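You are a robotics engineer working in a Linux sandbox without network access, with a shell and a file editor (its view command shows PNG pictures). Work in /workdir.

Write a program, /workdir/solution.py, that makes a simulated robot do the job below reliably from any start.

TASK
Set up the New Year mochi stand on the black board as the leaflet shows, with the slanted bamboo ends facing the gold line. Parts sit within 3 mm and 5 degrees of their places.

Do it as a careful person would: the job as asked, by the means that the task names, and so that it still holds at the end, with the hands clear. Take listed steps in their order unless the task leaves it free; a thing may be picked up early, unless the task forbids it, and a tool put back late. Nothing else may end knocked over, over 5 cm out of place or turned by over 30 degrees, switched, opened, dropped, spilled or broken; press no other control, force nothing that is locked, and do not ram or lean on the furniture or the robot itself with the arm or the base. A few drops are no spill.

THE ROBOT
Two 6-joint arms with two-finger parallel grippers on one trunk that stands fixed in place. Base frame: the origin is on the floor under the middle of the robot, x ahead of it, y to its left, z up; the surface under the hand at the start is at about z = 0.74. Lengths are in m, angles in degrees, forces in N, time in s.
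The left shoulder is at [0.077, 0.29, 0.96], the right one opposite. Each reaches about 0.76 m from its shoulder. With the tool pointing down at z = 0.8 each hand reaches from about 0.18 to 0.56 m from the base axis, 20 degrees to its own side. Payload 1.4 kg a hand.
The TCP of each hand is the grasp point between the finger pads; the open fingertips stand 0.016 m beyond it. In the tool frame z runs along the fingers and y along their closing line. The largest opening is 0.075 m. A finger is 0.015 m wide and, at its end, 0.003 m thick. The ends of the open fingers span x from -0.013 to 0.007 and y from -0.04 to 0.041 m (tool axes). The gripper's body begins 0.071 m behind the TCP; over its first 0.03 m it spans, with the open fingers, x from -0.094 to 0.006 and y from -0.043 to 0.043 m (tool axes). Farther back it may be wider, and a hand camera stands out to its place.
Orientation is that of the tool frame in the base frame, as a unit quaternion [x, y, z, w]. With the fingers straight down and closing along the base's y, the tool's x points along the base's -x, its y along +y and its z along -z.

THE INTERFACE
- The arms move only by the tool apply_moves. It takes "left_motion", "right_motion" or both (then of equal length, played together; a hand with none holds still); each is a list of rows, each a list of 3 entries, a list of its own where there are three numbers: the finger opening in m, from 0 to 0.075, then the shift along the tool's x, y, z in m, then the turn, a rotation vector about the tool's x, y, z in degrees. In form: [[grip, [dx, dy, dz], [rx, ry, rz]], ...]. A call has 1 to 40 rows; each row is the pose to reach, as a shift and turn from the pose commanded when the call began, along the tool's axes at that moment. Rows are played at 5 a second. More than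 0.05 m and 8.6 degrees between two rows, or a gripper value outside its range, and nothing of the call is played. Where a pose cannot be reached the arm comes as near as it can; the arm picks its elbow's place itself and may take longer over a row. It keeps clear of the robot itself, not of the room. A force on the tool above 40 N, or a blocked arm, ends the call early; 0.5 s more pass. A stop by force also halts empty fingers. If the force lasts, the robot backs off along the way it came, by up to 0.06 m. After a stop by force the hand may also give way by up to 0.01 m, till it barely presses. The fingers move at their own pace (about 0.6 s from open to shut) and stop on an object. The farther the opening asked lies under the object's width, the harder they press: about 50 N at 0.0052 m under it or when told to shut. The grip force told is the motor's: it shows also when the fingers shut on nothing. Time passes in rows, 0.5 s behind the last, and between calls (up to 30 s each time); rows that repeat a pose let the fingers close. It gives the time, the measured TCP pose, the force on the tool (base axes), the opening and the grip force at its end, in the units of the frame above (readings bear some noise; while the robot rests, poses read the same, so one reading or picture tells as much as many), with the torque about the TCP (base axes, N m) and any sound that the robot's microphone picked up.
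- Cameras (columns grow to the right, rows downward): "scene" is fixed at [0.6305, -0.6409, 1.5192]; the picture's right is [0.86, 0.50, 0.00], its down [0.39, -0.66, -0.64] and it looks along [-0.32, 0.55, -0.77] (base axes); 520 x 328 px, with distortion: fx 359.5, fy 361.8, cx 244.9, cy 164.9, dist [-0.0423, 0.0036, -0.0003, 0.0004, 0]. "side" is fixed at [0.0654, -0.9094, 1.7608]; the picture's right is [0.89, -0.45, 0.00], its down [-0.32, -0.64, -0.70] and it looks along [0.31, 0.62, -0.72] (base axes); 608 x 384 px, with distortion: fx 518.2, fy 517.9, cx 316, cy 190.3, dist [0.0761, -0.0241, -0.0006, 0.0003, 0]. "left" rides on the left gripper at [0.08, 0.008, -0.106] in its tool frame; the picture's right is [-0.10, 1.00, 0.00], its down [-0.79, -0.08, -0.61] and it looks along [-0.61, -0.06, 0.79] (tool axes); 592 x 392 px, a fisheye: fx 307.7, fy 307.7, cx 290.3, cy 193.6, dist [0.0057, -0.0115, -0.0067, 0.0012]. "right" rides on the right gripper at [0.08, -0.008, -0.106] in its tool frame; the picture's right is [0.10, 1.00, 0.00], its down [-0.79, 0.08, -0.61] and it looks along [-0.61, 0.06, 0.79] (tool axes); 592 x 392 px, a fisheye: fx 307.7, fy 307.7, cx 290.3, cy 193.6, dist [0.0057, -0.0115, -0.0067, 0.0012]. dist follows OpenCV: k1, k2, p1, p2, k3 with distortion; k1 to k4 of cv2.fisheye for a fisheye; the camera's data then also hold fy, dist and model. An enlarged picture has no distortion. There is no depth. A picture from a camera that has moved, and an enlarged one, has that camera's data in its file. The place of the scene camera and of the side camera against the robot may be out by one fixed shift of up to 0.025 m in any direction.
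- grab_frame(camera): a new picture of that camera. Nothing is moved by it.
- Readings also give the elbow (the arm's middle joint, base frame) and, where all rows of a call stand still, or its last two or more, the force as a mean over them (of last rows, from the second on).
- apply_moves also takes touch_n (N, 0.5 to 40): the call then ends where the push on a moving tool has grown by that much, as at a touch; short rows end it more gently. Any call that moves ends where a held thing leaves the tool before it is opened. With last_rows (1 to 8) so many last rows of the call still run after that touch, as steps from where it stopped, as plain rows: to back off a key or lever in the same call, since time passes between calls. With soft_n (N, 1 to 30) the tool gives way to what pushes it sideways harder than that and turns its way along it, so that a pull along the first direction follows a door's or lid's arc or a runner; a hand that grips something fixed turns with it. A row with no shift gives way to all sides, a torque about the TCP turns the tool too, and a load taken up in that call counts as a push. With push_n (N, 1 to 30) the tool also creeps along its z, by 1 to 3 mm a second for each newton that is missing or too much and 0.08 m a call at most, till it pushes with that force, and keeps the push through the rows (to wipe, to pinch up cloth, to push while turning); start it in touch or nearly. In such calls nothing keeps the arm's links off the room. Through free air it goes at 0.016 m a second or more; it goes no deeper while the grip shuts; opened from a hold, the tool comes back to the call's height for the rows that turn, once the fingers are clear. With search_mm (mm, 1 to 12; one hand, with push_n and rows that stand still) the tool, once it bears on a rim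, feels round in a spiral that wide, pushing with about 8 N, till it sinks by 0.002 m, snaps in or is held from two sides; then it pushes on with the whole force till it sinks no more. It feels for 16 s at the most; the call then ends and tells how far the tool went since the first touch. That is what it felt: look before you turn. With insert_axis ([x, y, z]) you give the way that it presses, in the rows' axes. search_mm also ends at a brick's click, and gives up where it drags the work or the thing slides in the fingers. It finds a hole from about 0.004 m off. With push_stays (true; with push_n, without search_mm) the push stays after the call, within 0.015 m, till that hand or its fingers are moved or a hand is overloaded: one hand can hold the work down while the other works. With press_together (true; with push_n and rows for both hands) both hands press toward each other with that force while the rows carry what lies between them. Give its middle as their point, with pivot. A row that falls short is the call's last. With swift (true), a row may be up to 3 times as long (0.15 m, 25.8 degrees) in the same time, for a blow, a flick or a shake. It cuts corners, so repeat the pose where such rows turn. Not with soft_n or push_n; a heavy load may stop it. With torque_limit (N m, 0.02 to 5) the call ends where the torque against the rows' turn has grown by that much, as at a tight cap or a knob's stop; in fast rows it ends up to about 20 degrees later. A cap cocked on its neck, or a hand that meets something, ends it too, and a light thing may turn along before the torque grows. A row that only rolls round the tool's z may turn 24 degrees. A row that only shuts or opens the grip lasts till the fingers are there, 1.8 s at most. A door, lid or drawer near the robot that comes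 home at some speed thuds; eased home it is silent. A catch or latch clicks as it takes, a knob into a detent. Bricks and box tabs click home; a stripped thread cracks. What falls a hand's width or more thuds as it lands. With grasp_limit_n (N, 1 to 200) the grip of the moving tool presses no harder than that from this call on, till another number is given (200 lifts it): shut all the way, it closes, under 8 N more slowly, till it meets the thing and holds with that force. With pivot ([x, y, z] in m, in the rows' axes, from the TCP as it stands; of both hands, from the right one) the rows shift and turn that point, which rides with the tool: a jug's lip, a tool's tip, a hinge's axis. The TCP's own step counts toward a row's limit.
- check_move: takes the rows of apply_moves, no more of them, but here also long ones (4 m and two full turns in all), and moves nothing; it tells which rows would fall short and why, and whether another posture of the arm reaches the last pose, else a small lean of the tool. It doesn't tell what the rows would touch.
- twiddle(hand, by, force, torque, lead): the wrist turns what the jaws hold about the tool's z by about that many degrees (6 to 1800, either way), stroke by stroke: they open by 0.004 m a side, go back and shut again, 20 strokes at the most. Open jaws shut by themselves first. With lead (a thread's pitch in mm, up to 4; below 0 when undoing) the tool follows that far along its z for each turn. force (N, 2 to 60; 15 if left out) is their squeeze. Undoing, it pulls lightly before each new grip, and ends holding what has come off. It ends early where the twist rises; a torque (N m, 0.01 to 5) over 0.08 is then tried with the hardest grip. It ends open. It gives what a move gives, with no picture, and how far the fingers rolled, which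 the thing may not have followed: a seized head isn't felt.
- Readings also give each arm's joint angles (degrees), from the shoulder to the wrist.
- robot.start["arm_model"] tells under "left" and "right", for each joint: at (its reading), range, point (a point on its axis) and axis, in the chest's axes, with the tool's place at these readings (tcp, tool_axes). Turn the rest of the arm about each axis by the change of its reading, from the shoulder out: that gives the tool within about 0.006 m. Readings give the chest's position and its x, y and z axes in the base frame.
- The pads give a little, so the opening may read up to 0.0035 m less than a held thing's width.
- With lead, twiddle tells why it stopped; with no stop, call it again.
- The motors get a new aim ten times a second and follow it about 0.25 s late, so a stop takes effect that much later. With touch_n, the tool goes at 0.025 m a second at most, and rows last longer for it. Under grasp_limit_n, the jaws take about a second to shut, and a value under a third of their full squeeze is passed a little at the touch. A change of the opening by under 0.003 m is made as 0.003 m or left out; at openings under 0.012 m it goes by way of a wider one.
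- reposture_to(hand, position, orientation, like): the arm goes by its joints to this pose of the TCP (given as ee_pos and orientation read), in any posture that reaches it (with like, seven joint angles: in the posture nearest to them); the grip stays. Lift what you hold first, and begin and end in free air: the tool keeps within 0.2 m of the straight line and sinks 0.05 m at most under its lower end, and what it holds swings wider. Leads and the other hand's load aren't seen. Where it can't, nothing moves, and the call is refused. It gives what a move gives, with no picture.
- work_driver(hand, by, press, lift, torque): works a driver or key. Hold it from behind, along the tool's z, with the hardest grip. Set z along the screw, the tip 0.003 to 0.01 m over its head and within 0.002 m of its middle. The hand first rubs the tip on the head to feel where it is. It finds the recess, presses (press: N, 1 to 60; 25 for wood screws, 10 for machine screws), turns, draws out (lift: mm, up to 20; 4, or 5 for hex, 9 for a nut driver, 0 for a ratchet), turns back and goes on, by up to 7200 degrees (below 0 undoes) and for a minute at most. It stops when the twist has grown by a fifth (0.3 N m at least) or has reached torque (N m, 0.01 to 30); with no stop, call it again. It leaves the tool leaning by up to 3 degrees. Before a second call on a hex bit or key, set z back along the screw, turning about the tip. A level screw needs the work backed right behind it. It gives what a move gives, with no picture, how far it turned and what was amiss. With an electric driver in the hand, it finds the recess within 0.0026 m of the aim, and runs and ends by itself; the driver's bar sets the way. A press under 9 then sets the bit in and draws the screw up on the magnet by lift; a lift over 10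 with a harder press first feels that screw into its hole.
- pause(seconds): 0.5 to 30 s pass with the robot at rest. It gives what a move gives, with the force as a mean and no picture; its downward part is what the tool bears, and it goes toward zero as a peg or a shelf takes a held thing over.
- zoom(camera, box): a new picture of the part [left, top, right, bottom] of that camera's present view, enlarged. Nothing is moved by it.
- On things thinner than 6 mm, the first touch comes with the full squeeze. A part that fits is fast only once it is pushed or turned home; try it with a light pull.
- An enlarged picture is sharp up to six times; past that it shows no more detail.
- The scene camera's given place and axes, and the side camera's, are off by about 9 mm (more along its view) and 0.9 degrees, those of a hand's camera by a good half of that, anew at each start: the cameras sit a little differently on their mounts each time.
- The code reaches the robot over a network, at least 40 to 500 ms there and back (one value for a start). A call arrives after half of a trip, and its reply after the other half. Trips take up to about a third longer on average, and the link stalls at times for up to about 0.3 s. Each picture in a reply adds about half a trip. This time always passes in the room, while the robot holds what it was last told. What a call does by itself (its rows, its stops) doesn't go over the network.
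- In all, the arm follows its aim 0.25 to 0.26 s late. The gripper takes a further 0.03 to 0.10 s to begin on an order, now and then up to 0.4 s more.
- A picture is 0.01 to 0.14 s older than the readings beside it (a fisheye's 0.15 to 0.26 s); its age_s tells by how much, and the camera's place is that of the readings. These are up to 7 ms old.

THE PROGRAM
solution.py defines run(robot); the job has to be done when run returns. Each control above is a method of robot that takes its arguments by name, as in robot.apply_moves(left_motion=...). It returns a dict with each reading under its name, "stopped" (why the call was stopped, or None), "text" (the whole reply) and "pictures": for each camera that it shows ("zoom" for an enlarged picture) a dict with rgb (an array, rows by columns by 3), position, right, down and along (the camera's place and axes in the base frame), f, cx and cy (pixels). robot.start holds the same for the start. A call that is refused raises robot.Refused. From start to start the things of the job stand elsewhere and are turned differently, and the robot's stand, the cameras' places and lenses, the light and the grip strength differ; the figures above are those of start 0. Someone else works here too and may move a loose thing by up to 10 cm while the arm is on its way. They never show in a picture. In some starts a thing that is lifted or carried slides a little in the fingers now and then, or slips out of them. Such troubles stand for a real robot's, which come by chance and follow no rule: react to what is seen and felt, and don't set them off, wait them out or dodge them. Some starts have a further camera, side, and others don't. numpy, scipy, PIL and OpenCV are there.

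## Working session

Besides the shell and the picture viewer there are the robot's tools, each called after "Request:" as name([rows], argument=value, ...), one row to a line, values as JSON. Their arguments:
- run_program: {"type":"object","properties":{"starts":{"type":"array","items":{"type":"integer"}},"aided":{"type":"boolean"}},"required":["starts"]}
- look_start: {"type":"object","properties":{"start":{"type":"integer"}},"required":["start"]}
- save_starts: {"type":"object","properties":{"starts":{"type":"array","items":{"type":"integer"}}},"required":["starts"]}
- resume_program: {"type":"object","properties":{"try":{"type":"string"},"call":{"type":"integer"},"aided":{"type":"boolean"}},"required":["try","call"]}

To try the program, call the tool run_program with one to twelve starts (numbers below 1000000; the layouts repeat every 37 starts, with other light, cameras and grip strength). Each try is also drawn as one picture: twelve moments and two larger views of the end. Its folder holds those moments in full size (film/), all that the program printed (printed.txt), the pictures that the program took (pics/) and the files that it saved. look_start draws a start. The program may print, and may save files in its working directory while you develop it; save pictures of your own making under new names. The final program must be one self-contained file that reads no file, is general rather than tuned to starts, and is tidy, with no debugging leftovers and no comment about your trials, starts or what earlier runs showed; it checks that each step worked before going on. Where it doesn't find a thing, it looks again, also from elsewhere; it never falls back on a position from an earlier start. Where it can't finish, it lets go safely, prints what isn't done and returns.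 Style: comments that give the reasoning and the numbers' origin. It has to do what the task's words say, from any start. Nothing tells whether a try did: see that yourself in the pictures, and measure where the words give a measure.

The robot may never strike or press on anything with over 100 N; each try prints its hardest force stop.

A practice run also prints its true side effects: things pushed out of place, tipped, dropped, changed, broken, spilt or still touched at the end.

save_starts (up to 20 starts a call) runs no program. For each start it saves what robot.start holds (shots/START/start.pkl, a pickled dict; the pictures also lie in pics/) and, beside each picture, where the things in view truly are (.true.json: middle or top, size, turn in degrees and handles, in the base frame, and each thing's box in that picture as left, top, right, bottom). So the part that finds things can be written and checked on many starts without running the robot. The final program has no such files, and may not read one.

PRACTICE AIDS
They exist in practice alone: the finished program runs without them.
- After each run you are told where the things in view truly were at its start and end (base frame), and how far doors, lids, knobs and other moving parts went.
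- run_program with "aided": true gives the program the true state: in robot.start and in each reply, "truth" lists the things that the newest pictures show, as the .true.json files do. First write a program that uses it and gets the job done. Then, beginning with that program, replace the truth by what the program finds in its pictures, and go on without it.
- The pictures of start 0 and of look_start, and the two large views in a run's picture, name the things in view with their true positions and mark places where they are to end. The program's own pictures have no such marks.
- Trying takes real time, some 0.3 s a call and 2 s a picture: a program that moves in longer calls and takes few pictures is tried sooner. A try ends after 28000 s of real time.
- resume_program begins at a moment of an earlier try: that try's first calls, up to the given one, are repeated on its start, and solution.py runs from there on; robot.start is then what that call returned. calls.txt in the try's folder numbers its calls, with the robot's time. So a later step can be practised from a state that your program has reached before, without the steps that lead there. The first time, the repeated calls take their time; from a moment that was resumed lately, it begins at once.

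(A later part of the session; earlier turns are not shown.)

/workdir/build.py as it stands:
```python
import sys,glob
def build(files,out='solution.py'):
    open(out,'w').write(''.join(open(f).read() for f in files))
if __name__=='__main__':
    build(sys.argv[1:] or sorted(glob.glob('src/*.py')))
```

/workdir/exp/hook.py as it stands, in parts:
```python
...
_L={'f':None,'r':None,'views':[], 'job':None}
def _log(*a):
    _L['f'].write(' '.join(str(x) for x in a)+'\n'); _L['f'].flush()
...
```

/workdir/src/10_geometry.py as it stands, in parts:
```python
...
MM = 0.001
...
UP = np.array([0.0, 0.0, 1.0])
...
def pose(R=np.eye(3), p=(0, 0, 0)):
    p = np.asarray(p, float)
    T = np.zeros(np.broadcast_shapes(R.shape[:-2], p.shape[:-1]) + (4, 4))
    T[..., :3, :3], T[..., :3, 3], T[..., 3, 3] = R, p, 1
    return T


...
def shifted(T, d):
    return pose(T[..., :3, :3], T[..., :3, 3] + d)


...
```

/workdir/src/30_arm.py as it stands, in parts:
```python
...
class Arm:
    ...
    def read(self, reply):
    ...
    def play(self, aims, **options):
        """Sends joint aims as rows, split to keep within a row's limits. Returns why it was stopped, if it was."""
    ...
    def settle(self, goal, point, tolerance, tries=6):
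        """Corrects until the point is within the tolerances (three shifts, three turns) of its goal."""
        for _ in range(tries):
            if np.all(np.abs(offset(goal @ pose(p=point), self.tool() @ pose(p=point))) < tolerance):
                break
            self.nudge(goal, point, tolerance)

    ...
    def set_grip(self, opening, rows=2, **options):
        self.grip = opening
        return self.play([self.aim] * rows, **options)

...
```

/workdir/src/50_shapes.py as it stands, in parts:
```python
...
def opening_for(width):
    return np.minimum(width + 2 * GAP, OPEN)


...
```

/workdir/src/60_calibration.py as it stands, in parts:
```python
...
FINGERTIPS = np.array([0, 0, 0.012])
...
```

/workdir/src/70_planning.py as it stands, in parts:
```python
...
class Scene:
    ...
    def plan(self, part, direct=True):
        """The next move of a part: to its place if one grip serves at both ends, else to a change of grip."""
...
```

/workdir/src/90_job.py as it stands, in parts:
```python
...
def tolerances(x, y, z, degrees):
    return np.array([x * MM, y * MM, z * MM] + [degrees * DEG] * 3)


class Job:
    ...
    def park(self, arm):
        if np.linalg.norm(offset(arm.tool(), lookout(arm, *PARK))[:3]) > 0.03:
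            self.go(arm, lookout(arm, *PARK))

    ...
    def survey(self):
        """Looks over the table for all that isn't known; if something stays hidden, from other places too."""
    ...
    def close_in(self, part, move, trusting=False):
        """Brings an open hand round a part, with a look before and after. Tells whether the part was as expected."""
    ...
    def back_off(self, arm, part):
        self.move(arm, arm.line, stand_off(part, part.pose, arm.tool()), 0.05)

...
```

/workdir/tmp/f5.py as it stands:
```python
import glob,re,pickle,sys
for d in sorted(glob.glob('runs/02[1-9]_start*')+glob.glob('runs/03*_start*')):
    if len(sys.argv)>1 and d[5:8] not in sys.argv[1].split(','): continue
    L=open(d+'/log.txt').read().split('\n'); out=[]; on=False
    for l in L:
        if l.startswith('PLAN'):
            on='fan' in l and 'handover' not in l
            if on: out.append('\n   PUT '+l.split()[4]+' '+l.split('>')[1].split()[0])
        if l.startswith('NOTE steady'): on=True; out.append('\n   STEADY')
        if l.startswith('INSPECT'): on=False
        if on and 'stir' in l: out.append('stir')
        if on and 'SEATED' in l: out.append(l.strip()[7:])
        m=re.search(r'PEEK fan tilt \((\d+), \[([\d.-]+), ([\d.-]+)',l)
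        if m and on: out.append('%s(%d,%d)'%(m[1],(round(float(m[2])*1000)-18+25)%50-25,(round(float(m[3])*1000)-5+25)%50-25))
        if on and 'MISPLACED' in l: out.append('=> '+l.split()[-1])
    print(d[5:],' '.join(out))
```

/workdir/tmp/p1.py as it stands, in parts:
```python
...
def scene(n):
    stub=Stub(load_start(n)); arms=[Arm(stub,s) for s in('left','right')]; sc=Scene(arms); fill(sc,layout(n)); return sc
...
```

Request:
run_program(starts=[37,38,40,44,47,48], aided=true)

```text
start 37: the program ran to its end; ended at 509 s after 294 calls; force stops 0; side effects: ny large broken; ny small broken; picture: runs/025_start37/film.png
truly, at the start (base frame, m): wooden pedestal middle [0.487, 0.238, 0.764], turned 9.0 degrees; offering dish middle [0.378, 0.134, 0.753], turned -95.0 degrees; large round mochi middle [0.344, -0.281, 0.751], turned -64.0 degrees; small round mochi middle [0.45, -0.319, 0.749], turned 103.0 degrees; little orange middle [0.328, -0.056, 0.752], turned 90.0 degrees; paper fan middle [0.547, -0.341, 0.827], turned -122.0 degrees; bamboo posy middle [0.321, 0.301, 0.791], turned -132.0 degrees; bamboo posy middle [0.347, -0.435, 0.791], turned -126.0 degrees; lacquer board middle [0.458, -0.095, 0.756], turned -90.0 degrees
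truly, at the end (base frame, m): wooden pedestal middle [0.487, 0.238, 0.764], turned 9.0 degrees; offering dish middle [0.378, 0.134, 0.753], turned -95.0 degrees; large round mochi middle [0.344, -0.276, 0.751], turned -66.0 degrees; small round mochi middle [0.406, -0.257, 0.749], turned 101.0 degrees; little orange middle [0.328, -0.056, 0.752], turned 90.0 degrees; paper fan middle [0.517, -0.095, 0.825], turned -90.0 degrees; bamboo posy middle [0.321, 0.301, 0.791], turned -132.0 degrees; bamboo posy middle [0.347, -0.435, 0.791], turned -126.0 degrees; lacquer board middle [0.458, -0.095, 0.756], turned -90.0 degrees; mochi stand leaflet middle [0.727, -0.188, 0.873], turned -87.0 degrees; stone holder middle [0.548, -0.341, 0.757], turned -122.0 degrees
experiment

start 38: the program ran to its end; ended at 801 s after 450 calls; force stops 0; side effects: ny small broken; picture: runs/025_start38/film.png
truly, at the start (base frame, m): wooden pedestal middle [0.379, 0.03, 0.764], turned 28.0 degrees; offering dish middle [0.535, 0.331, 0.753], turned 95.0 degrees; large round mochi middle [0.506, -0.322, 0.751], turned -127.0 degrees; small round mochi middle [0.472, -0.138, 0.749], turned -167.0 degrees; little orange middle [0.35, 0.127, 0.752], turned 64.0 degrees; paper fan middle [0.583, -0.207, 0.827], turned -90.0 degrees; bamboo posy middle [0.408, 0.388, 0.791], turned 28.0 degrees; bamboo posy middle [0.377, -0.094, 0.791], turned -167.0 degrees; teacup lid middle [0.37, -0.59, 0.755], turned 90.0 degrees; lacquer board middle [0.508, 0.055, 0.756], turned -90.0 degrees; blue teacup middle [0.34, -0.7, 0.773], turned 90.0 degrees; wooden saucer middle [0.47, -0.68, 0.748], turned 90.0 degrees
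truly, at the end (base frame, m): wooden pedestal middle [0.379, 0.03, 0.764], turned 28.0 degrees; offering dish middle [0.535, 0.331, 0.753], turned 95.0 degrees; large round mochi middle [0.329, -0.204, 0.751], turned 144.0 degrees; small round mochi middle [0.446, -0.287, 0.749], turned 3.0 degrees; little orange middle [0.35, 0.127, 0.752], turned 64.0 degrees; paper fan middle [0.565, 0.063, 0.825], turned -89.0 degrees; bamboo posy middle [0.408, 0.388, 0.791], turned 28.0 degrees; bamboo posy middle [0.377, -0.094, 0.791], turned -167.0 degrees; lacquer board middle [0.508, 0.062, 0.756], turned -89.0 degrees; mochi stand leaflet middle [0.766, 0.028, 0.873], turned -92.0 degrees; stone holder middle [0.584, -0.207, 0.757], turned -89.0 degrees
experiment

start 40: the program ran to its end; ended at 515 s after 309 calls; force stops 0; side effects: ny small broken; picture: runs/025_start40/film.png
truly, at the start (base frame, m): wooden pedestal middle [0.399, 0.427, 0.764], turned 128.0 degrees; offering dish middle [0.565, 0.303, 0.753], turned -111.0 degrees; large round mochi middle [0.35, -0.227, 0.751], turned 178.0 degrees; small round mochi middle [0.606, -0.316, 0.749], turned 107.0 degrees; little orange middle [0.314, 0.037, 0.752], turned -41.0 degrees; paper fan middle [0.493, -0.302, 0.827], turned -117.0 degrees; bamboo posy middle [0.389, 0.219, 0.791], turned -6.0 degrees; bamboo posy middle [0.316, -0.107, 0.791], turned 9.0 degrees; lacquer board middle [0.458, 0.005, 0.756], turned -90.0 degrees; stone holder middle [0.494, -0.303, 0.757], turned -117.0 degrees
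truly, at the end (base frame, m): wooden pedestal middle [0.399, 0.427, 0.764], turned 128.0 degrees; offering dish middle [0.565, 0.303, 0.753], turned -111.0 degrees; large round mochi middle [0.384, -0.274, 0.751], turned -61.0 degrees; small round mochi middle [0.607, -0.316, 0.749], turned 110.0 degrees; little orange middle [0.314, 0.037, 0.752], turned -41.0 degrees; paper fan middle [0.521, 0.005, 0.825], turned -92.0 degrees; bamboo posy middle [0.389, 0.219, 0.791], turned -6.0 degrees; bamboo posy middle [0.316, -0.107, 0.791], turned 9.0 degrees; lacquer board middle [0.458, 0.005, 0.756], turned -90.0 degrees; mochi stand leaflet middle [0.735, -0.004, 0.873], turned -89.0 degrees; stone holder middle [0.494, -0.303, 0.757], turned -117.0 degrees
experiment

start 44: the program ran to its end; ended at 643 s after 342 calls; force stops 0; side effects: ny large broken; picture: runs/025_start44/film.png
truly, at the start (base frame, m): wooden pedestal middle [0.448, 0.345, 0.764], turned -73.0 degrees; offering dish middle [0.338, 0.34, 0.753], turned -81.0 degrees; large round mochi middle [0.412, -0.438, 0.751], turned 53.0 degrees; small round mochi middle [0.325, -0.284, 0.749], turned -18.0 degrees; little orange middle [0.338, -0.167, 0.752], turned 81.0 degrees; paper fan middle [0.547, -0.241, 0.827], turned -110.0 degrees; bamboo posy middle [0.316, 0.003, 0.791], turned 118.0 degrees; bamboo posy middle [0.342, -0.071, 0.791], turned -13.0 degrees; lacquer board middle [0.458, -0.045, 0.756], turned -90.0 degrees; stone holder middle [0.548, -0.241, 0.757], turned -110.0 degrees; mochi stand leaflet middle [0.673, 0.043, 0.873], turned -82.0 degrees
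truly, at the end (base frame, m): wooden pedestal middle [0.448, 0.345, 0.764], turned -73.0 degrees; offering dish middle [0.338, 0.34, 0.753], turned -81.0 degrees; large round mochi middle [0.422, -0.348, 0.751], turned 95.0 degrees; small round mochi middle [0.39, -0.248, 0.749], turned -91.0 degrees; little orange middle [0.338, -0.167, 0.752], turned 81.0 degrees; paper fan middle [0.518, -0.045, 0.825], turned -91.0 degrees; bamboo posy middle [0.316, 0.003, 0.791], turned 118.0 degrees; bamboo posy middle [0.342, -0.071, 0.791], turned -13.0 degrees; lacquer board middle [0.458, -0.045, 0.756], turned -90.0 degrees; mochi stand leaflet middle [0.673, 0.043, 0.873], turned -82.0 degrees; stone holder middle [0.549, -0.241, 0.757], turned -110.0 degrees
experiment

start 47: the program ran to its end; ended at 630 s after 362 calls; force stops 0; side effects: ny large broken; picture: runs/025_start47/film.png
truly, at the start (base frame, m): wooden pedestal middle [0.385, 0.189, 0.764], turned -107.0 degrees; offering dish middle [0.505, 0.368, 0.753], turned -80.0 degrees; large round mochi middle [0.397, -0.375, 0.751], turned -114.0 degrees; small round mochi middle [0.294, -0.103, 0.749], turned 179.0 degrees; little orange middle [0.509, -0.292, 0.752], turned -86.0 degrees; paper fan middle [0.588, -0.319, 0.827], turned -114.0 degrees; bamboo posy middle [0.361, 0.274, 0.791], turned 72.0 degrees; bamboo posy middle [0.32, -0.208, 0.791], turned -25.0 degrees; lacquer board middle [0.458, -0.045, 0.756], turned -90.0 degrees; mochi stand leaflet middle [0.696, 0.019, 0.873], turned -86.0 degrees; stone holder middle [0.589, -0.32, 0.757], turned -114.0 degrees
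truly, at the end (base frame, m): wooden pedestal middle [0.385, 0.189, 0.764], turned -107.0 degrees; offering dish middle [0.505, 0.368, 0.753], turned -80.0 degrees; large round mochi middle [0.404, -0.325, 0.751], turned -128.0 degrees; small round mochi middle [0.34, -0.404, 0.749], turned 76.0 degrees; little orange middle [0.509, -0.292, 0.752], turned -86.0 degrees; paper fan middle [0.517, -0.045, 0.825], turned -91.0 degrees; bamboo posy middle [0.361, 0.274, 0.791], turned 72.0 degrees; bamboo posy middle [0.32, -0.208, 0.791], turned -25.0 degrees; lacquer board middle [0.458, -0.045, 0.756], turned -90.0 degrees; mochi stand leaflet middle [0.696, 0.019, 0.873], turned -86.0 degrees; stone holder middle [0.589, -0.32, 0.757], turned -113.0 degrees
experiment

start 48: the program ran to its end; ended at 656 s after 344 calls; force stops 0; side effects: ny small broken; picture: runs/025_start48/film.png
truly, at the start (base frame, m): wooden pedestal middle [0.371, 0.409, 0.764], turned -151.0 degrees; offering dish middle [0.452, 0.243, 0.753], turned -99.0 degrees; large round mochi middle [0.449, -0.217, 0.751], turned -18.0 degrees; small round mochi middle [0.533, -0.242, 0.749], turned 176.0 degrees; little orange middle [0.475, -0.37, 0.752], turned -43.0 degrees; paper fan middle [0.638, -0.27, 0.827], turned -95.0 degrees; bamboo posy middle [0.369, 0.022, 0.791], turned -75.0 degrees; bamboo posy middle [0.546, -0.368, 0.791], turned 27.0 degrees; teacup lid middle [0.37, -0.64, 0.755], turned 90.0 degrees; thumb nut middle [0.402, 0.635, 0.749], turned 90.0 degrees; blue teacup middle [0.34, -0.75, 0.773], turned 90.0 degrees; wooden pusher middle [0.492, 0.615, 0.768], turned 90.0 degrees; thumb nut middle [0.402, 0.715, 0.749], turned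 90.0 degrees; wooden pusher middle [0.492, 0.7, 0.768], turned 90.0 degrees; wooden saucer middle [0.47, -0.73, 0.748], turned 90.0 degrees; wooden pusher middle [0.572, 0.665, 0.768], turned 90.0 degrees
truly, at the end (base frame, m): wooden pedestal middle [0.371, 0.409, 0.764], turned -151.0 degrees; offering dish middle [0.452, 0.243, 0.753], turned -99.0 degrees; large round mochi middle [0.332, -0.115, 0.751], turned 39.0 degrees; small round mochi middle [0.391, -0.336, 0.749], turned -88.0 degrees; little orange middle [0.475, -0.37, 0.752], turned -43.0 degrees; paper fan middle [0.54, -0.04, 0.764], turned -66.0 degrees; bamboo posy middle [0.369, 0.022, 0.791], turned -75.0 degrees; bamboo posy middle [0.546, -0.368, 0.791], turned 27.0 degrees; lacquer board middle [0.508, 0.005, 0.756], turned -90.0 degrees; thumb nut middle [0.402, 0.635, 0.749], turned 90.0 degrees; mochi stand leaflet middle [0.709, 0.115, 0.873], turned -87.0 degrees; stone holder middle [0.639, -0.271, 0.757], turned -95.0 degrees; thumb nut middle [0.402, 0.715, 0.749], turned 90.0 degrees; wooden pusher middle [0.492, 0.615, 0.768], turned 90.0 degrees; wooden pusher middle [0.492, 0.7, 0.768], turned 90.0 degrees; wooden pusher middle [0.572, 0.665, 0.768], turned 90.0 degrees
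experiment
```

```bash
cd /workdir; export PYTHONPATH=$PYTHONPATH:/workdir/tmp; for d in runs/025_start*; do echo $d $(awk '/PLAN fan/{exit} {print}' $d/log.txt | grep -E "^  (grip.* (48.[45]|36.[56]) ->|await)|TROUBLE" | sed -E 's/  grip @[0-9]+ t[0-9]+ [0-9.]+ ->/|/; s/  await @[0-9]+ t[0-9]+/ >/; s/ mm /\//; s/ N//' | tr '\n' ' '); done; python3 tmp/f5.py 025 | cut -c1-150; grep -h -E "TROUBLE|!!" runs/025_start{38,48}/log.txt | cut -c1-160
```

```text
runs/025_start37 | 50.2/0.7 > 48.8/0.9 TROUBLE @32 t74 the fingers closed to 49/on the large mochi | 50.4/3.9 > 48.8/1.2 TROUBLE @45 t100 the large mochi has slipped out of the fingers TROUBLE @51 t115 no grip takes the large mochi toward its place | 39.6/3.9 > 39.6/3.9 > 36.6/0.2 TROUBLE @66 t147 the small mochi has slipped out of the fingers | 43.6/4.3 > 43.6/4.4 TROUBLE @81 t184 the small mochi has slipped out of the fingers TROUBLE @87 t199 the small mochi isn't where it was
runs/025_start38 | 51.0/10.3 > 48.5/4.8 | 47.8/3.5 > 47.8/3.0 | 47.0/4.2 > 47.0/3.4 | 37.1/5.5 > 37.0/4.4 | 38.7/3.1 > 36.5/1.9 | 35.0/3.5 > 35.0/3.9
runs/025_start40 | 49.5/4.0 > 49.0/3.3 | 48.3/2.8 > 48.3/3.8 | 49.0/5.1 > 48.8/3.3 | 36.7/0.1 > 36.7/0.5 TROUBLE @89 t166 the fingers closed to 37/on the small mochi TROUBLE @93 t178 the small mochi isn't where it was TROUBLE @96 t187 no grip takes the small mochi toward its place
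runs/025_start44 | 48.4/8.6 > 47.6/4.8 | 49.5/3.1 > 49.9/1.5 > 48.4/1.2 TROUBLE @52 t124 the large mochi has slipped out of the fingers TROUBLE @55 t130 no grip takes the large mochi toward its place | 36.3/4.3 > 36.3/4.4 | 36.3/2.9 > 36.3/2.9 | 37.1/5.1 > 37.1/5.3
runs/025_start47 | 50.0/4.6 > 48.8/2.0 | 48.5/1.2 > 48.5/1.4 TROUBLE @68 t136 no grip takes the large mochi toward its place | 36.2/4.4 > 36.2/3.1 | 37.0/4.2 > 37.0/4.1 | 36.7/5.1 > 36.5/4.9
runs/025_start48 | 48.3/3.6 > 48.3/3.1 | 51.5/5.0 > 48.0/4.8 | 49.9/11.4 > 48.6/4.4 | 36.8/2.7 > 36.8/2.3 | 37.4/3.8 > 37.4/3.8 > 36.8/0.0 TROUBLE @106 t216 the small mochi has slipped out of the fingers | 35.2/5.1 > 35.2/3.9
025_start37 
   PUT right 40/22 [1.2 -0.1 0.0 | -0.2 -0.1 -0.1] 1(1,0) 2(-2,0) => 0.68 2(-2,0) 2(-2,0) 
   PUT right 35/20 [0.7 0.1 0.1 | -0.2 -0.2 0.0] 1(1,0) 0(-1,0) => 0.27 0(-1,0) 0(-1,0) 
   PUT right 35/22 [0.4 0.4 0.0 | -0.4 -0.2 0.3] 0(0,0) 1(-2,0) => 0.40 1(-2,0) 1(-2,0) 
   PUT right 35/20 [0.4 0.3 -0.1 | -0.1 -0.1 0.3] 1(-1,0) 1(-1,0) => 0.36 1(-1,0) 1(-1,0) 
   PUT right 35/20 [0.7 0.1 -0.0 | -0.2 -0.3 0.3] 1(-1,0) 1(-1,0) => 0.39 1(-1,0) 1(-1,0)
025_start38 
   PUT left 49/18 stir [0.0 0.6 0.0 | 2.7 -0.2 -0.7] 3(0,-4) 3(-1,-4) => 1.31 3(-1,-4) 3(-1,-4) 
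   PUT left 50/18 stir [-2.0 -1.0 -0.1 | -0.0 0.3 -0.1] 0(-1,8) 0(0,8) => 0.43 0(0,8) 0(0,8) 
   PUT left 59/29 stir [-0.1 1.7 1.7 | -0.5 0.2 0.5] 0(-1,8) 1(-2,8) => 0.53 1(-2,8) 1(-2,8) 
   PUT left 45/17 stir stir stir [-0.9 1.0 -0.4 | 0.5 0.1 -0.1] 2(0,10) 1(-2,8) => 0.80 1(-2,8) 1(-2,8) 
   PUT left 45/17 stir [-0.2 0.4 -0.1 | 0.1 -0.3 -0.0] 0(0,8) 2(-3,8) => 1.01 2(-3,8) 2(-3,8)
025_start40 
   PUT right 40/38 [-0.3 1.8 0.4 | 1.2 1.1 -0.4] 1(2,1) 0(0,0) => 0.66 0(0,0) 0(0,0) 
   PUT right 45/44 [-0.2 1.3 0.4 | -0.1 0.3 -0.3] 1(1,0) 1(-1,0) => 0.70 1(-1,0) 1(-1,0) 
   PUT right 45/44 [-0.2 1.1 0.3 | -0.4 0.0 -0.1] 0(0,1) 0(0,0) => 0.39 0(0,0) 0(0,0) 
   PUT right 45/45 [-0.7 1.7 0.3 | 0.4 0.0 0.1] 1(1,1) 1(-1,1) => 0.77 1(-1,1) 1(-1,1) 
   PUT right 45/44 [-0.6 1.7 0.2 | 0.7 0.2 0.3] 0(0,1) 2(2,0) => 0.92 2(3,0) 2(3,0)
025_start44 
   PUT right 40/39 [0.1 1.4 0.3 | 0.0 0.5 -0.2] 0(0,0) 2(3,0) => 0.89 2(3,0) 2(3,0) 
   PUT right 45/42 stir [-0.1 1.8 0.4 | 0.8 0.3 -0.1] 3(0,-4) 3(-1,-4) => 0.95 3(-1,-4) 3(-1,-4) 
   PUT right 40/40 [0.0 1.1 0.4 | 0.1 0.3 -0.5] 0(0,0) 2(-3,0) => 1.10 
   PUT right 40/40 [-0.6 1.7 0.5 | 0.6 0.4 -0.3] 0(0,0) 0(0,0) => 0.58 0(0,0) 0(0,0) 
   PUT right 40/40 [-0.7 1.6 0.4 | 0.3 0.3 0.2] 0(0,1) 0(0,0) => 0.57 0(0,0) 0(0,0)
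025_start47 
   PUT right 59/55 stir [1.2 0.3 -0.2 | -0.2 -0.5 -0.2] 3(-4,1) 3(-4,1) => 1.12 3(-4,1) 3(-4,1) 
   PUT right 40/37 [-0.4 0.9 0.6 | -0.2 0.2 -0.4] 1(2,0) 0(0,0) => 0.47 0(0,0) 0(0,0) 
   PUT right 45/42 [-0.6 1.2 0.6 | 0.4 0.3 -0.7] 0(0,0) 2(-2,0) => 0.94 2(-2,0) 2(-2,0) 
   PUT right 45/42 [-0.0 1.3 0.6 | 0.3 0.1 -0.3] 0(0,1) 2(3,0) => 0.85 2(3,0) 2(3,0) 
   PUT right 45/42 [-0.2 1.0 0.7 | -0.0 0.2 -1.0] 0(0,0) 1(-1,0) => 0.70 1(-1,0) 1(-1,0)
025_start48 
   PUT left 65/23 [0.1 0.3 -0.3 | 0.1 -0.2 0.2] 0(0,0) 1(-2,0) => 0.37 1(-2,0) 1(-2,0) 
   PUT right 65/27 stir stir stir [-0.2 0.8 0.3 | -0.2 -0.1 -0.4] 1(-1,1) 2(3,0) => 0.90 2(3,0) 2(3,0) 
   PUT right 70/22 stir [18.8 -3.7 -3.7 | 0.0 -2.6 -1.0] 3(15,-4) 11(8,-4) 90(22,5) 90(22,5)
   !! stopped 29 stopped in row 1 (right hand): the held thing left the tool; the commanded pose is now the measured one
   !! stopped 47 stopped in row 3 (right hand): the held thing left the tool; the commanded pose is now the measured one
   !! stopped 69 stopped in row 3 (right hand): the held thing left the tool; the commanded pose is now the measured one
   !! stopped 106 stopped in row 2 (right hand): the held thing left the tool; the commanded pose is now the measured one
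   !! stopped 139 stopped in row 3 (right hand): the held thing left the tool; the commanded pose is now the measured one
   !! stopped 29 stopped in row 1 (right hand): the held thing left the tool; the commanded pose is now the measured one
   !! stopped 47 stopped in row 2 (right hand): the held thing left the tool; the commanded pose is now the measured one
   !! stopped 66 stopped in row 1 (right hand): the held thing left the tool; the commanded pose is now the measured one
   !! stopped 105 stopped in row 5 (right hand): the held thing left the tool; the commanded pose is now the measured one
TROUBLE @106 t216 the small mochi has slipped out of the fingers
   !! stopped 120 stopped in row 3 (right hand): the held thing left the tool; the commanded pose is now the measured one
TROUBLE @337 t630 the fan isn't where it was let go
```

```bash
cd /workdir; cat runs/025_start37/printed.txt | head; ls runs/025_start37 runs/025_start37/film; grep -n -i -E "brok|dent|crack|squash" runs/025_start37/calls*.txt | head; head -5 runs/025_start37/calls.txt; grep -h -E "relax|sway" runs/025_start37/log.txt runs/025_start40/log.txt | cut -c1-110
```

```text
experiment
runs/025_start37:
calls.txt
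calls_text.txt
film
film.png
log.txt
moves.pkl
pics
printed.txt
snaps.pkl
solution.py
views.pkl

runs/025_start37/film:
00_0s.png
01_26s.png
02_60s.png
03_85s.png
04_103s.png
05_145s.png
06_174s.png
07_226s.png
08_271s.png
09_343s.png
10_412s.png
11_509s.png
1 1.6 s reposture_to
2 7.1 s apply_moves
3 8.1 s reposture_to
4 12.1 s apply_moves
5 12.3 s grab_frame
  relax @115 t244 [0.1 0.0 -0.4 | -0.0 -0.0 -0.0] [0.7 0.9 0.6]
  sway @118 t248 [-0.5 0.3 -0.3 | 0.3 -0.1 0.1]
  sway @119 t251 [0.7 -0.1 -0.1 | -0.4 -0.1 0.1]
  relax @157 t306 [0.1 0.5 -0.6 | 0.0 -0.0 0.1] [ 1.  -0.3  0. ]
  sway @160 t310 [-0.3 0.0 -0.4 | 0.2 -0.2 0.1]
  sway @161 t313 [0.2 -0.0 0.7 | -0.5 -0.3 0.3]
  relax @198 t367 [0.1 1.1 -0.3 | 0.0 -0.1 0.1] [ 0.   0.5 -0.5]
  sway @201 t371 [-0.1 0.5 -0.6 | 0.2 -0.1 -0.0]
  sway @202 t374 [0.0 -0.0 0.7 | -0.6 -0.5 0.1]
  relax @239 t428 [-0.1 1.2 -0.5 | 0.1 -0.1 0.2] [-2.8 -0.6 -1.5]
  sway @242 t432 [0.1 -0.0 0.4 | 0.4 0.1 -0.1]
  sway @243 t435 [1.1 0.3 0.2 | -0.3 -0.2 0.1]
  relax @280 t489 [0.0 0.6 -0.1 | 0.1 -0.1 0.1] [ 0.1  0.2 -0.3]
  sway @283 t493 [-0.5 0.1 -0.6 | 0.3 0.1 0.1]
  sway @284 t496 [0.3 -0.2 0.8 | -0.6 -0.1 -0.1]
  relax @123 t232 [1.2 -1.9 0.3 | 0.2 -0.1 -0.2] [-1.6 -2.6  1.3]
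  sway @126 t237 [-0.2 1.4 -3.1 | -0.2 -0.1 -0.0]
  sway @127 t240 [0.6 0.7 1.1 | -0.2 0.1 -0.1]
  relax @166 t297 [-0.2 -0.0 0.0 | 0.0 0.1 -0.2] [-3.4 -0.6 -0.1]
  sway @169 t302 [0.6 -0.6 -1.5 | -0.1 0.2 -0.1]
  sway @170 t305 [-1.2 3.0 0.4 | 0.3 0.4 0.1]
  relax @211 t366 [-0.9 1.6 0.3 | 0.0 0.1 -0.0] [-2.3 -1.5 -0.4]
  sway @214 t371 [1.6 0.1 -0.9 | 0.1 -0.2 -0.2]
  sway @215 t374 [1.0 1.4 -0.9 | -0.1 -0.3 -0.0]
  relax @253 t430 [0.1 0.1 0.1 | -0.1 -0.1 0.1] [-3.  -1.4  0.2]
  sway @256 t435 [1.7 -1.5 -2.6 | -0.2 -0.3 -0.2]
  sway @257 t438 [0.6 2.0 0.3 | -0.1 0.0 0.1]
  relax @295 t494 [0.6 -1.6 0.1 | -0.0 -0.1 -0.0] [-5.2 -1.2 -2.4]
  sway @298 t499 [0.6 0.5 -2.9 | -0.1 -0.0 0.1]
  sway @299 t502 [-0.0 1.9 0.3 | -0.3 -0.1 0.1]
```

```bash
cd /workdir; cat > exp/x2.py <<'E'

def _work(job):
    sc=job.scene; job.survey(); R=_L['r']
    key=int(round(sc.board.pose[0,3]*1e5))
    S=_STRAT(job)
    for part,N in (sc.parts[2],30),(sc.parts[3],16):
        sc.due=lambda:part
        try:
            move=sc.plan(part,False); arm=move.arm; job.park(arm.other)
            if not job.close_in(part,move): move=sc.plan(part,False); job.close_in(part,move,True)
        except job.troubles as t: _log('skip',t); continue
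        arm.settle(shifted(part.pose@move.grip,MM*UP),FINGERTIPS,tolerances(2,2,1,4),3)
        def call(g,rows,**k):
            t=R.t; arm.grip=g; arm.play([arm.aim]*rows,**k); out.append('%.1f/%.1f(%.1f)'%(arm.width/MM,arm.squeeze,R.t-t))
        def pause(s):
            arm.read(R.pause(seconds=s)); out.append('P%.1f/%.1f'%(arm.width/MM,arm.squeeze))
        w=move.width
        for i in range(N):
            out=[]
            call(w+14*MM,1,grasp_limit_n=3); call(w+4*MM,2); out=[]
            if S==0: call(0,3,grasp_limit_n=3); pause(1.5); call(0,2); call(0,2)
            if S==1: call(0,3,grasp_limit_n=1.5); call(0,2); call(0,2)
            if S==2: call(0,12,grasp_limit_n=2.2); call(0,2); call(0,2)
            if S==3: call(0,1,grasp_limit_n=3); g=arm.width-.5*MM; call(g,2,grasp_limit_n=200); call(g,2)
            if S==4: call(.87*w,3,grasp_limit_n=2); call(.87*w,2); call(.87*w,2)
            if S==5:
                for g in np.arange(w+MM,.85*w,-3.05*MM): call(g,1,grasp_limit_n=200)
                call(g,2)
            _log('CYC',S,part.name[0],' '.join(out))
        arm.set_grip(opening_for(w)); job.back_off(arm,part)
    return ['experiment %d'%S]
Job.work=_work
def _STRAT(job):
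    x=job.scene.parts[0].pose[0,3]-job.scene.board.pose[0,3], job.scene.parts[0].pose[1,3]-job.scene.board.pose[1,3]
    table={0:(.035,.333),1:(-.123,-.025),3:(-.053,.422),7:(-.004,.39),10:(-.067,.234),11:(-.131,.404)}
    return int(np.argmin([np.hypot(x[0]-a,x[1]-b) for a,b in table.values()]))
E
python3 build.py src/*.py exp/hook.py exp/x2.py; cat tmp/z5.py
```

```text
# sunk parts: in-hand error at the first look, number of tries
import re,sys,glob
for name in sys.argv[2:]:
  rows=[]
  for d in sorted(sum((glob.glob('runs/%s_start*'%r) for r in sys.argv[1].split(',')),[])):
    T=open(d+'/log.txt').read()
    for blk in T.split('PLAN ')[1:]:
        h=blk.split('\n')[0]
        if h.startswith(name) and '-22.0]' not in h and 'handover' not in h and 'SEATED' in blk+'SEATED'*('won' in blk):
            body=blk.split(' 0.0 -> ',1)[-1].split('SEATED')[0]
            m=[l for l in body.split('\n') if 'measure' in l and 'est-truth' in l]
            if m: rows.append((int(h.split('>')[1].split('/')[0]),d[5:].replace('_start',':'),m[0].split(' q')[1][:10],m[0].split('est-truth')[1],'tries',body.count('  approach'),'stirs',body.count('  stir')))
  print(name); [print(*r) for r in sorted(rows)]
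```

Request:
run_program(starts=[74,75,77,81,84,85], aided=true)

```text
start 74: the program ran to its end; ended at 462 s after 315 calls; force stops 0; side effects: none; picture: runs/026_start74/film.png
truly, at the start (base frame, m): wooden pedestal middle [0.487, 0.238, 0.764], turned 9.0 degrees; offering dish middle [0.378, 0.134, 0.753], turned -95.0 degrees; large round mochi middle [0.344, -0.281, 0.751], turned -64.0 degrees; small round mochi middle [0.45, -0.319, 0.749], turned 103.0 degrees; little orange middle [0.328, -0.056, 0.752], turned 90.0 degrees; paper fan middle [0.547, -0.341, 0.827], turned -122.0 degrees; bamboo posy middle [0.321, 0.301, 0.791], turned -132.0 degrees; bamboo posy middle [0.347, -0.435, 0.791], turned -126.0 degrees; lacquer board middle [0.458, -0.095, 0.756], turned -90.0 degrees; stone holder middle [0.548, -0.342, 0.757], turned -122.0 degrees; mochi stand leaflet middle [0.727, -0.188, 0.873], turned -87.0 degrees; wooden pusher middle [0.442, 0.515, 0.768], turned 90.0 degrees
truly, at the end (base frame, m): wooden pedestal middle [0.487, 0.238, 0.764], turned 9.0 degrees; offering dish middle [0.378, 0.134, 0.753], turned -95.0 degrees; large round mochi middle [0.348, -0.286, 0.751], turned -55.0 degrees; small round mochi middle [0.44, -0.32, 0.749], turned 95.0 degrees; little orange middle [0.328, -0.056, 0.752], turned 90.0 degrees; paper fan middle [0.547, -0.341, 0.827], turned -122.0 degrees; bamboo posy middle [0.321, 0.301, 0.791], turned -132.0 degrees; bamboo posy middle [0.347, -0.435, 0.791], turned -126.0 degrees; stone holder middle [0.548, -0.342, 0.757], turned -122.0 degrees; lacquer board middle [0.458, -0.095, 0.756], turned -90.0 degrees; thumb nut middle [0.352, 0.535, 0.749], turned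 90.0 degrees; thumb nut middle [0.352, 0.615, 0.749], turned 90.0 degrees; mochi stand leaflet middle [0.727, -0.188, 0.873], turned -87.0 degrees; wooden pusher middle [0.442, 0.515, 0.768], turned 90.0 degrees; wooden pusher middle [0.442, 0.6, 0.768], turned 90.0 degrees; wooden pusher middle [0.522, 0.565, 0.768], turned 90.0 degrees
experiment 0

start 75: the program ran to its end; ended at 487 s after 270 calls; force stops 0; side effects: ny small broken; picture: runs/026_start75/film.png
truly, at the start (base frame, m): wooden pedestal middle [0.379, 0.03, 0.764], turned 28.0 degrees; offering dish middle [0.535, 0.331, 0.753], turned 95.0 degrees; large round mochi middle [0.506, -0.322, 0.751], turned -127.0 degrees; small round mochi middle [0.472, -0.138, 0.749], turned -167.0 degrees; little orange middle [0.35, 0.127, 0.752], turned 64.0 degrees; paper fan middle [0.583, -0.207, 0.827], turned -90.0 degrees; bamboo posy middle [0.408, 0.388, 0.791], turned 28.0 degrees; bamboo posy middle [0.377, -0.094, 0.791], turned -167.0 degrees; teacup lid middle [0.37, -0.59, 0.755], turned 90.0 degrees; blue teacup middle [0.34, -0.7, 0.773], turned 90.0 degrees; lacquer board middle [0.508, 0.055, 0.756], turned -90.0 degrees; wooden saucer middle [0.47, -0.68, 0.748], turned 90.0 degrees; stone holder middle [0.584, -0.207, 0.757], turned -90.0 degrees
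truly, at the end (base frame, m): wooden pedestal middle [0.379, 0.03, 0.764], turned 28.0 degrees; offering dish middle [0.535, 0.331, 0.753], turned 95.0 degrees; large round mochi middle [0.496, -0.323, 0.751], turned -143.0 degrees; small round mochi middle [0.476, -0.139, 0.749], turned -163.0 degrees; little orange middle [0.35, 0.127, 0.752], turned 64.0 degrees; paper fan middle [0.583, -0.207, 0.827], turned -90.0 degrees; bamboo posy middle [0.408, 0.388, 0.791], turned 28.0 degrees; bamboo posy middle [0.377, -0.094, 0.791], turned -167.0 degrees; stone holder middle [0.584, -0.207, 0.757], turned -90.0 degrees; lacquer board middle [0.508, 0.055, 0.756], turned -90.0 degrees; mochi stand leaflet middle [0.766, 0.028, 0.873], turned -92.0 degrees; thumb nut middle [0.402, 0.685, 0.749], turned 90.0 degrees; wooden pusher middle [0.492, 0.665, 0.768], turned 90.0 degrees; thumb nut middle [0.402, 0.765, 0.749], turned 90.0 degrees; wooden pusher middle [0.492, 0.75, 0.768], turned 90.0 degrees
experiment 1

start 77: the program ran to its end; ended at 506 s after 272 calls; force stops 0; side effects: none; picture: runs/026_start77/film.png
truly, at the start (base frame, m): wooden pedestal middle [0.399, 0.427, 0.764], turned 128.0 degrees; offering dish middle [0.565, 0.303, 0.753], turned -111.0 degrees; large round mochi middle [0.35, -0.227, 0.751], turned 178.0 degrees; small round mochi middle [0.606, -0.316, 0.749], turned 107.0 degrees; little orange middle [0.314, 0.037, 0.752], turned -41.0 degrees; paper fan middle [0.493, -0.303, 0.827], turned -117.0 degrees; bamboo posy middle [0.389, 0.219, 0.791], turned -6.0 degrees; bamboo posy middle [0.316, -0.108, 0.791], turned 9.0 degrees; lacquer board middle [0.458, 0.005, 0.756], turned -90.0 degrees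; stone holder middle [0.494, -0.303, 0.757], turned -117.0 degrees
truly, at the end (base frame, m): wooden pedestal middle [0.399, 0.427, 0.764], turned 128.0 degrees; offering dish middle [0.565, 0.303, 0.753], turned -111.0 degrees; large round mochi middle [0.351, -0.227, 0.751], turned 177.0 degrees; small round mochi middle [0.601, -0.313, 0.749], turned 113.0 degrees; little orange middle [0.314, 0.037, 0.752], turned -41.0 degrees; paper fan middle [0.493, -0.303, 0.827], turned -117.0 degrees; bamboo posy middle [0.389, 0.219, 0.791], turned -6.0 degrees; bamboo posy middle [0.316, -0.108, 0.791], turned 9.0 degrees; stone holder middle [0.494, -0.303, 0.757], turned -117.0 degrees; thumb nut middle [0.352, 0.635, 0.749], turned 90.0 degrees; wooden pusher middle [0.442, 0.615, 0.768], turned 90.0 degrees; thumb nut middle [0.352, 0.715, 0.749], turned 90.0 degrees; mochi stand leaflet middle [0.735, -0.005, 0.873], turned -89.0 degrees; lacquer board middle [0.458, 0.005, 0.756], turned -90.0 degrees; wooden pusher middle [0.442, 0.7, 0.768], turned 90.0 degrees; wooden pusher middle [0.522, 0.665, 0.768], turned 90.0 degrees
experiment 2

start 81: the program ran to its end; ended at 355 s after 268 calls; force stops 0; side effects: ny small broken; picture: runs/026_start81/film.png
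truly, at the start (base frame, m): wooden pedestal middle [0.448, 0.345, 0.764], turned -73.0 degrees; offering dish middle [0.338, 0.34, 0.753], turned -81.0 degrees; large round mochi middle [0.412, -0.438, 0.751], turned 53.0 degrees; small round mochi middle [0.325, -0.284, 0.749], turned -18.0 degrees; little orange middle [0.338, -0.167, 0.752], turned 81.0 degrees; paper fan middle [0.547, -0.241, 0.827], turned -110.0 degrees; bamboo posy middle [0.316, 0.003, 0.791], turned 118.0 degrees; bamboo posy middle [0.342, -0.071, 0.791], turned -13.0 degrees; lacquer board middle [0.458, -0.045, 0.756], turned -90.0 degrees; stone holder middle [0.548, -0.241, 0.757], turned -110.0 degrees; mochi stand leaflet middle [0.673, 0.043, 0.873], turned -82.0 degrees
truly, at the end (base frame, m): wooden pedestal middle [0.448, 0.345, 0.764], turned -73.0 degrees; offering dish middle [0.338, 0.34, 0.753], turned -81.0 degrees; large round mochi middle [0.418, -0.439, 0.751], turned 39.0 degrees; small round mochi middle [0.326, -0.293, 0.749], turned -14.0 degrees; little orange middle [0.338, -0.167, 0.752], turned 81.0 degrees; paper fan middle [0.547, -0.241, 0.827], turned -110.0 degrees; bamboo posy middle [0.316, 0.003, 0.791], turned 118.0 degrees; bamboo posy middle [0.342, -0.071, 0.791], turned -13.0 degrees; stone holder middle [0.548, -0.241, 0.757], turned -110.0 degrees; thumb nut middle [0.352, 0.585, 0.749], turned 90.0 degrees; lacquer board middle [0.458, -0.045, 0.756], turned -90.0 degrees; thumb nut middle [0.352, 0.665, 0.749], turned 90.0 degrees; wooden pusher middle [0.442, 0.565, 0.768], turned 90.0 degrees; wooden pusher middle [0.442, 0.65, 0.768], turned 90.0 degrees; wooden pusher middle [0.522, 0.615, 0.768], turned 90.0 degrees; teacup lid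 middle [0.32, -0.69, 0.755], turned 90.0 degrees
experiment 3

start 84: the program ran to its end; ended at 190 s after 112 calls; force stops 0; side effects: none; picture: runs/026_start84/film.png
truly, at the start (base frame, m): wooden pedestal middle [0.385, 0.189, 0.764], turned -107.0 degrees; offering dish middle [0.506, 0.368, 0.753], turned -80.0 degrees; large round mochi middle [0.397, -0.375, 0.751], turned -114.0 degrees; small round mochi middle [0.294, -0.103, 0.749], turned 179.0 degrees; little orange middle [0.509, -0.293, 0.752], turned -86.0 degrees; paper fan middle [0.587, -0.32, 0.827], turned -114.0 degrees; bamboo posy middle [0.361, 0.274, 0.791], turned 72.0 degrees; bamboo posy middle [0.32, -0.208, 0.791], turned -25.0 degrees; lacquer board middle [0.458, -0.045, 0.756], turned -90.0 degrees; stone holder middle [0.589, -0.32, 0.757], turned -114.0 degrees; mochi stand leaflet middle [0.696, 0.019, 0.873], turned -86.0 degrees
truly, at the end (base frame, m): wooden pedestal middle [0.385, 0.189, 0.764], turned -107.0 degrees; offering dish middle [0.506, 0.368, 0.753], turned -80.0 degrees; large round mochi middle [0.471, -0.409, 0.751], turned -114.0 degrees; small round mochi middle [0.294, -0.104, 0.749], turned 180.0 degrees; little orange middle [0.509, -0.293, 0.752], turned -86.0 degrees; paper fan middle [0.587, -0.32, 0.827], turned -114.0 degrees; bamboo posy middle [0.361, 0.274, 0.791], turned 72.0 degrees; bamboo posy middle [0.32, -0.208, 0.791], turned -25.0 degrees; lacquer board middle [0.458, -0.045, 0.756], turned -90.0 degrees; thumb nut middle [0.352, 0.585, 0.749], turned 90.0 degrees; thumb nut middle [0.352, 0.665, 0.749], turned 90.0 degrees; wooden pusher middle [0.442, 0.565, 0.768], turned 90.0 degrees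; wooden pusher middle [0.442, 0.65, 0.768], turned 90.0 degrees; stone holder middle [0.589, -0.32, 0.757], turned -114.0 degrees; wooden pusher middle [0.522, 0.615, 0.768], turned 90.0 degrees; mochi stand leaflet middle [0.696, 0.019, 0.873], turned -86.0 degrees
experiment 4

start 85: the program ran to its end; ended at 299 s after 243 calls; force stops 0; side effects: ny large broken; picture: runs/026_start85/film.png
truly, at the start (base frame, m): wooden pedestal middle [0.371, 0.409, 0.764], turned -151.0 degrees; offering dish middle [0.452, 0.243, 0.753], turned -99.0 degrees; large round mochi middle [0.449, -0.218, 0.751], turned -18.0 degrees; small round mochi middle [0.533, -0.242, 0.749], turned 176.0 degrees; little orange middle [0.475, -0.371, 0.752], turned -43.0 degrees; paper fan middle [0.637, -0.271, 0.827], turned -95.0 degrees; bamboo posy middle [0.369, 0.022, 0.791], turned -75.0 degrees; bamboo posy middle [0.546, -0.368, 0.791], turned 27.0 degrees; teacup lid middle [0.37, -0.64, 0.755], turned 90.0 degrees; blue teacup middle [0.34, -0.75, 0.773], turned 90.0 degrees; lacquer board middle [0.508, 0.005, 0.756], turned -90.0 degrees; wooden saucer middle [0.47, -0.73, 0.748], turned 90.0 degrees
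truly, at the end (base frame, m): wooden pedestal middle [0.371, 0.409, 0.764], turned -151.0 degrees; offering dish middle [0.452, 0.243, 0.753], turned -99.0 degrees; large round mochi middle [0.448, -0.217, 0.751], turned -20.0 degrees; small round mochi middle [0.545, -0.308, 0.749], turned -175.0 degrees; little orange middle [0.475, -0.371, 0.752], turned -43.0 degrees; paper fan middle [0.637, -0.271, 0.827], turned -95.0 degrees; bamboo posy middle [0.369, 0.022, 0.791], turned -75.0 degrees; bamboo posy middle [0.546, -0.368, 0.791], turned 27.0 degrees; stone holder middle [0.639, -0.271, 0.757], turned -95.0 degrees; lacquer board middle [0.508, 0.005, 0.756], turned -90.0 degrees; thumb nut middle [0.402, 0.635, 0.749], turned 90.0 degrees; thumb nut middle [0.402, 0.715, 0.749], turned 90.0 degrees; wooden pusher middle [0.492, 0.615, 0.768], turned 90.0 degrees; wooden pusher middle [0.492, 0.7, 0.768], turned 90.0 degrees; mochi stand leaflet middle [0.709, 0.114, 0.873], turned -87.0 degrees; teacup lid middle [0.37, -0.64, 0.755], turned 90.0 degrees
experiment 5
```

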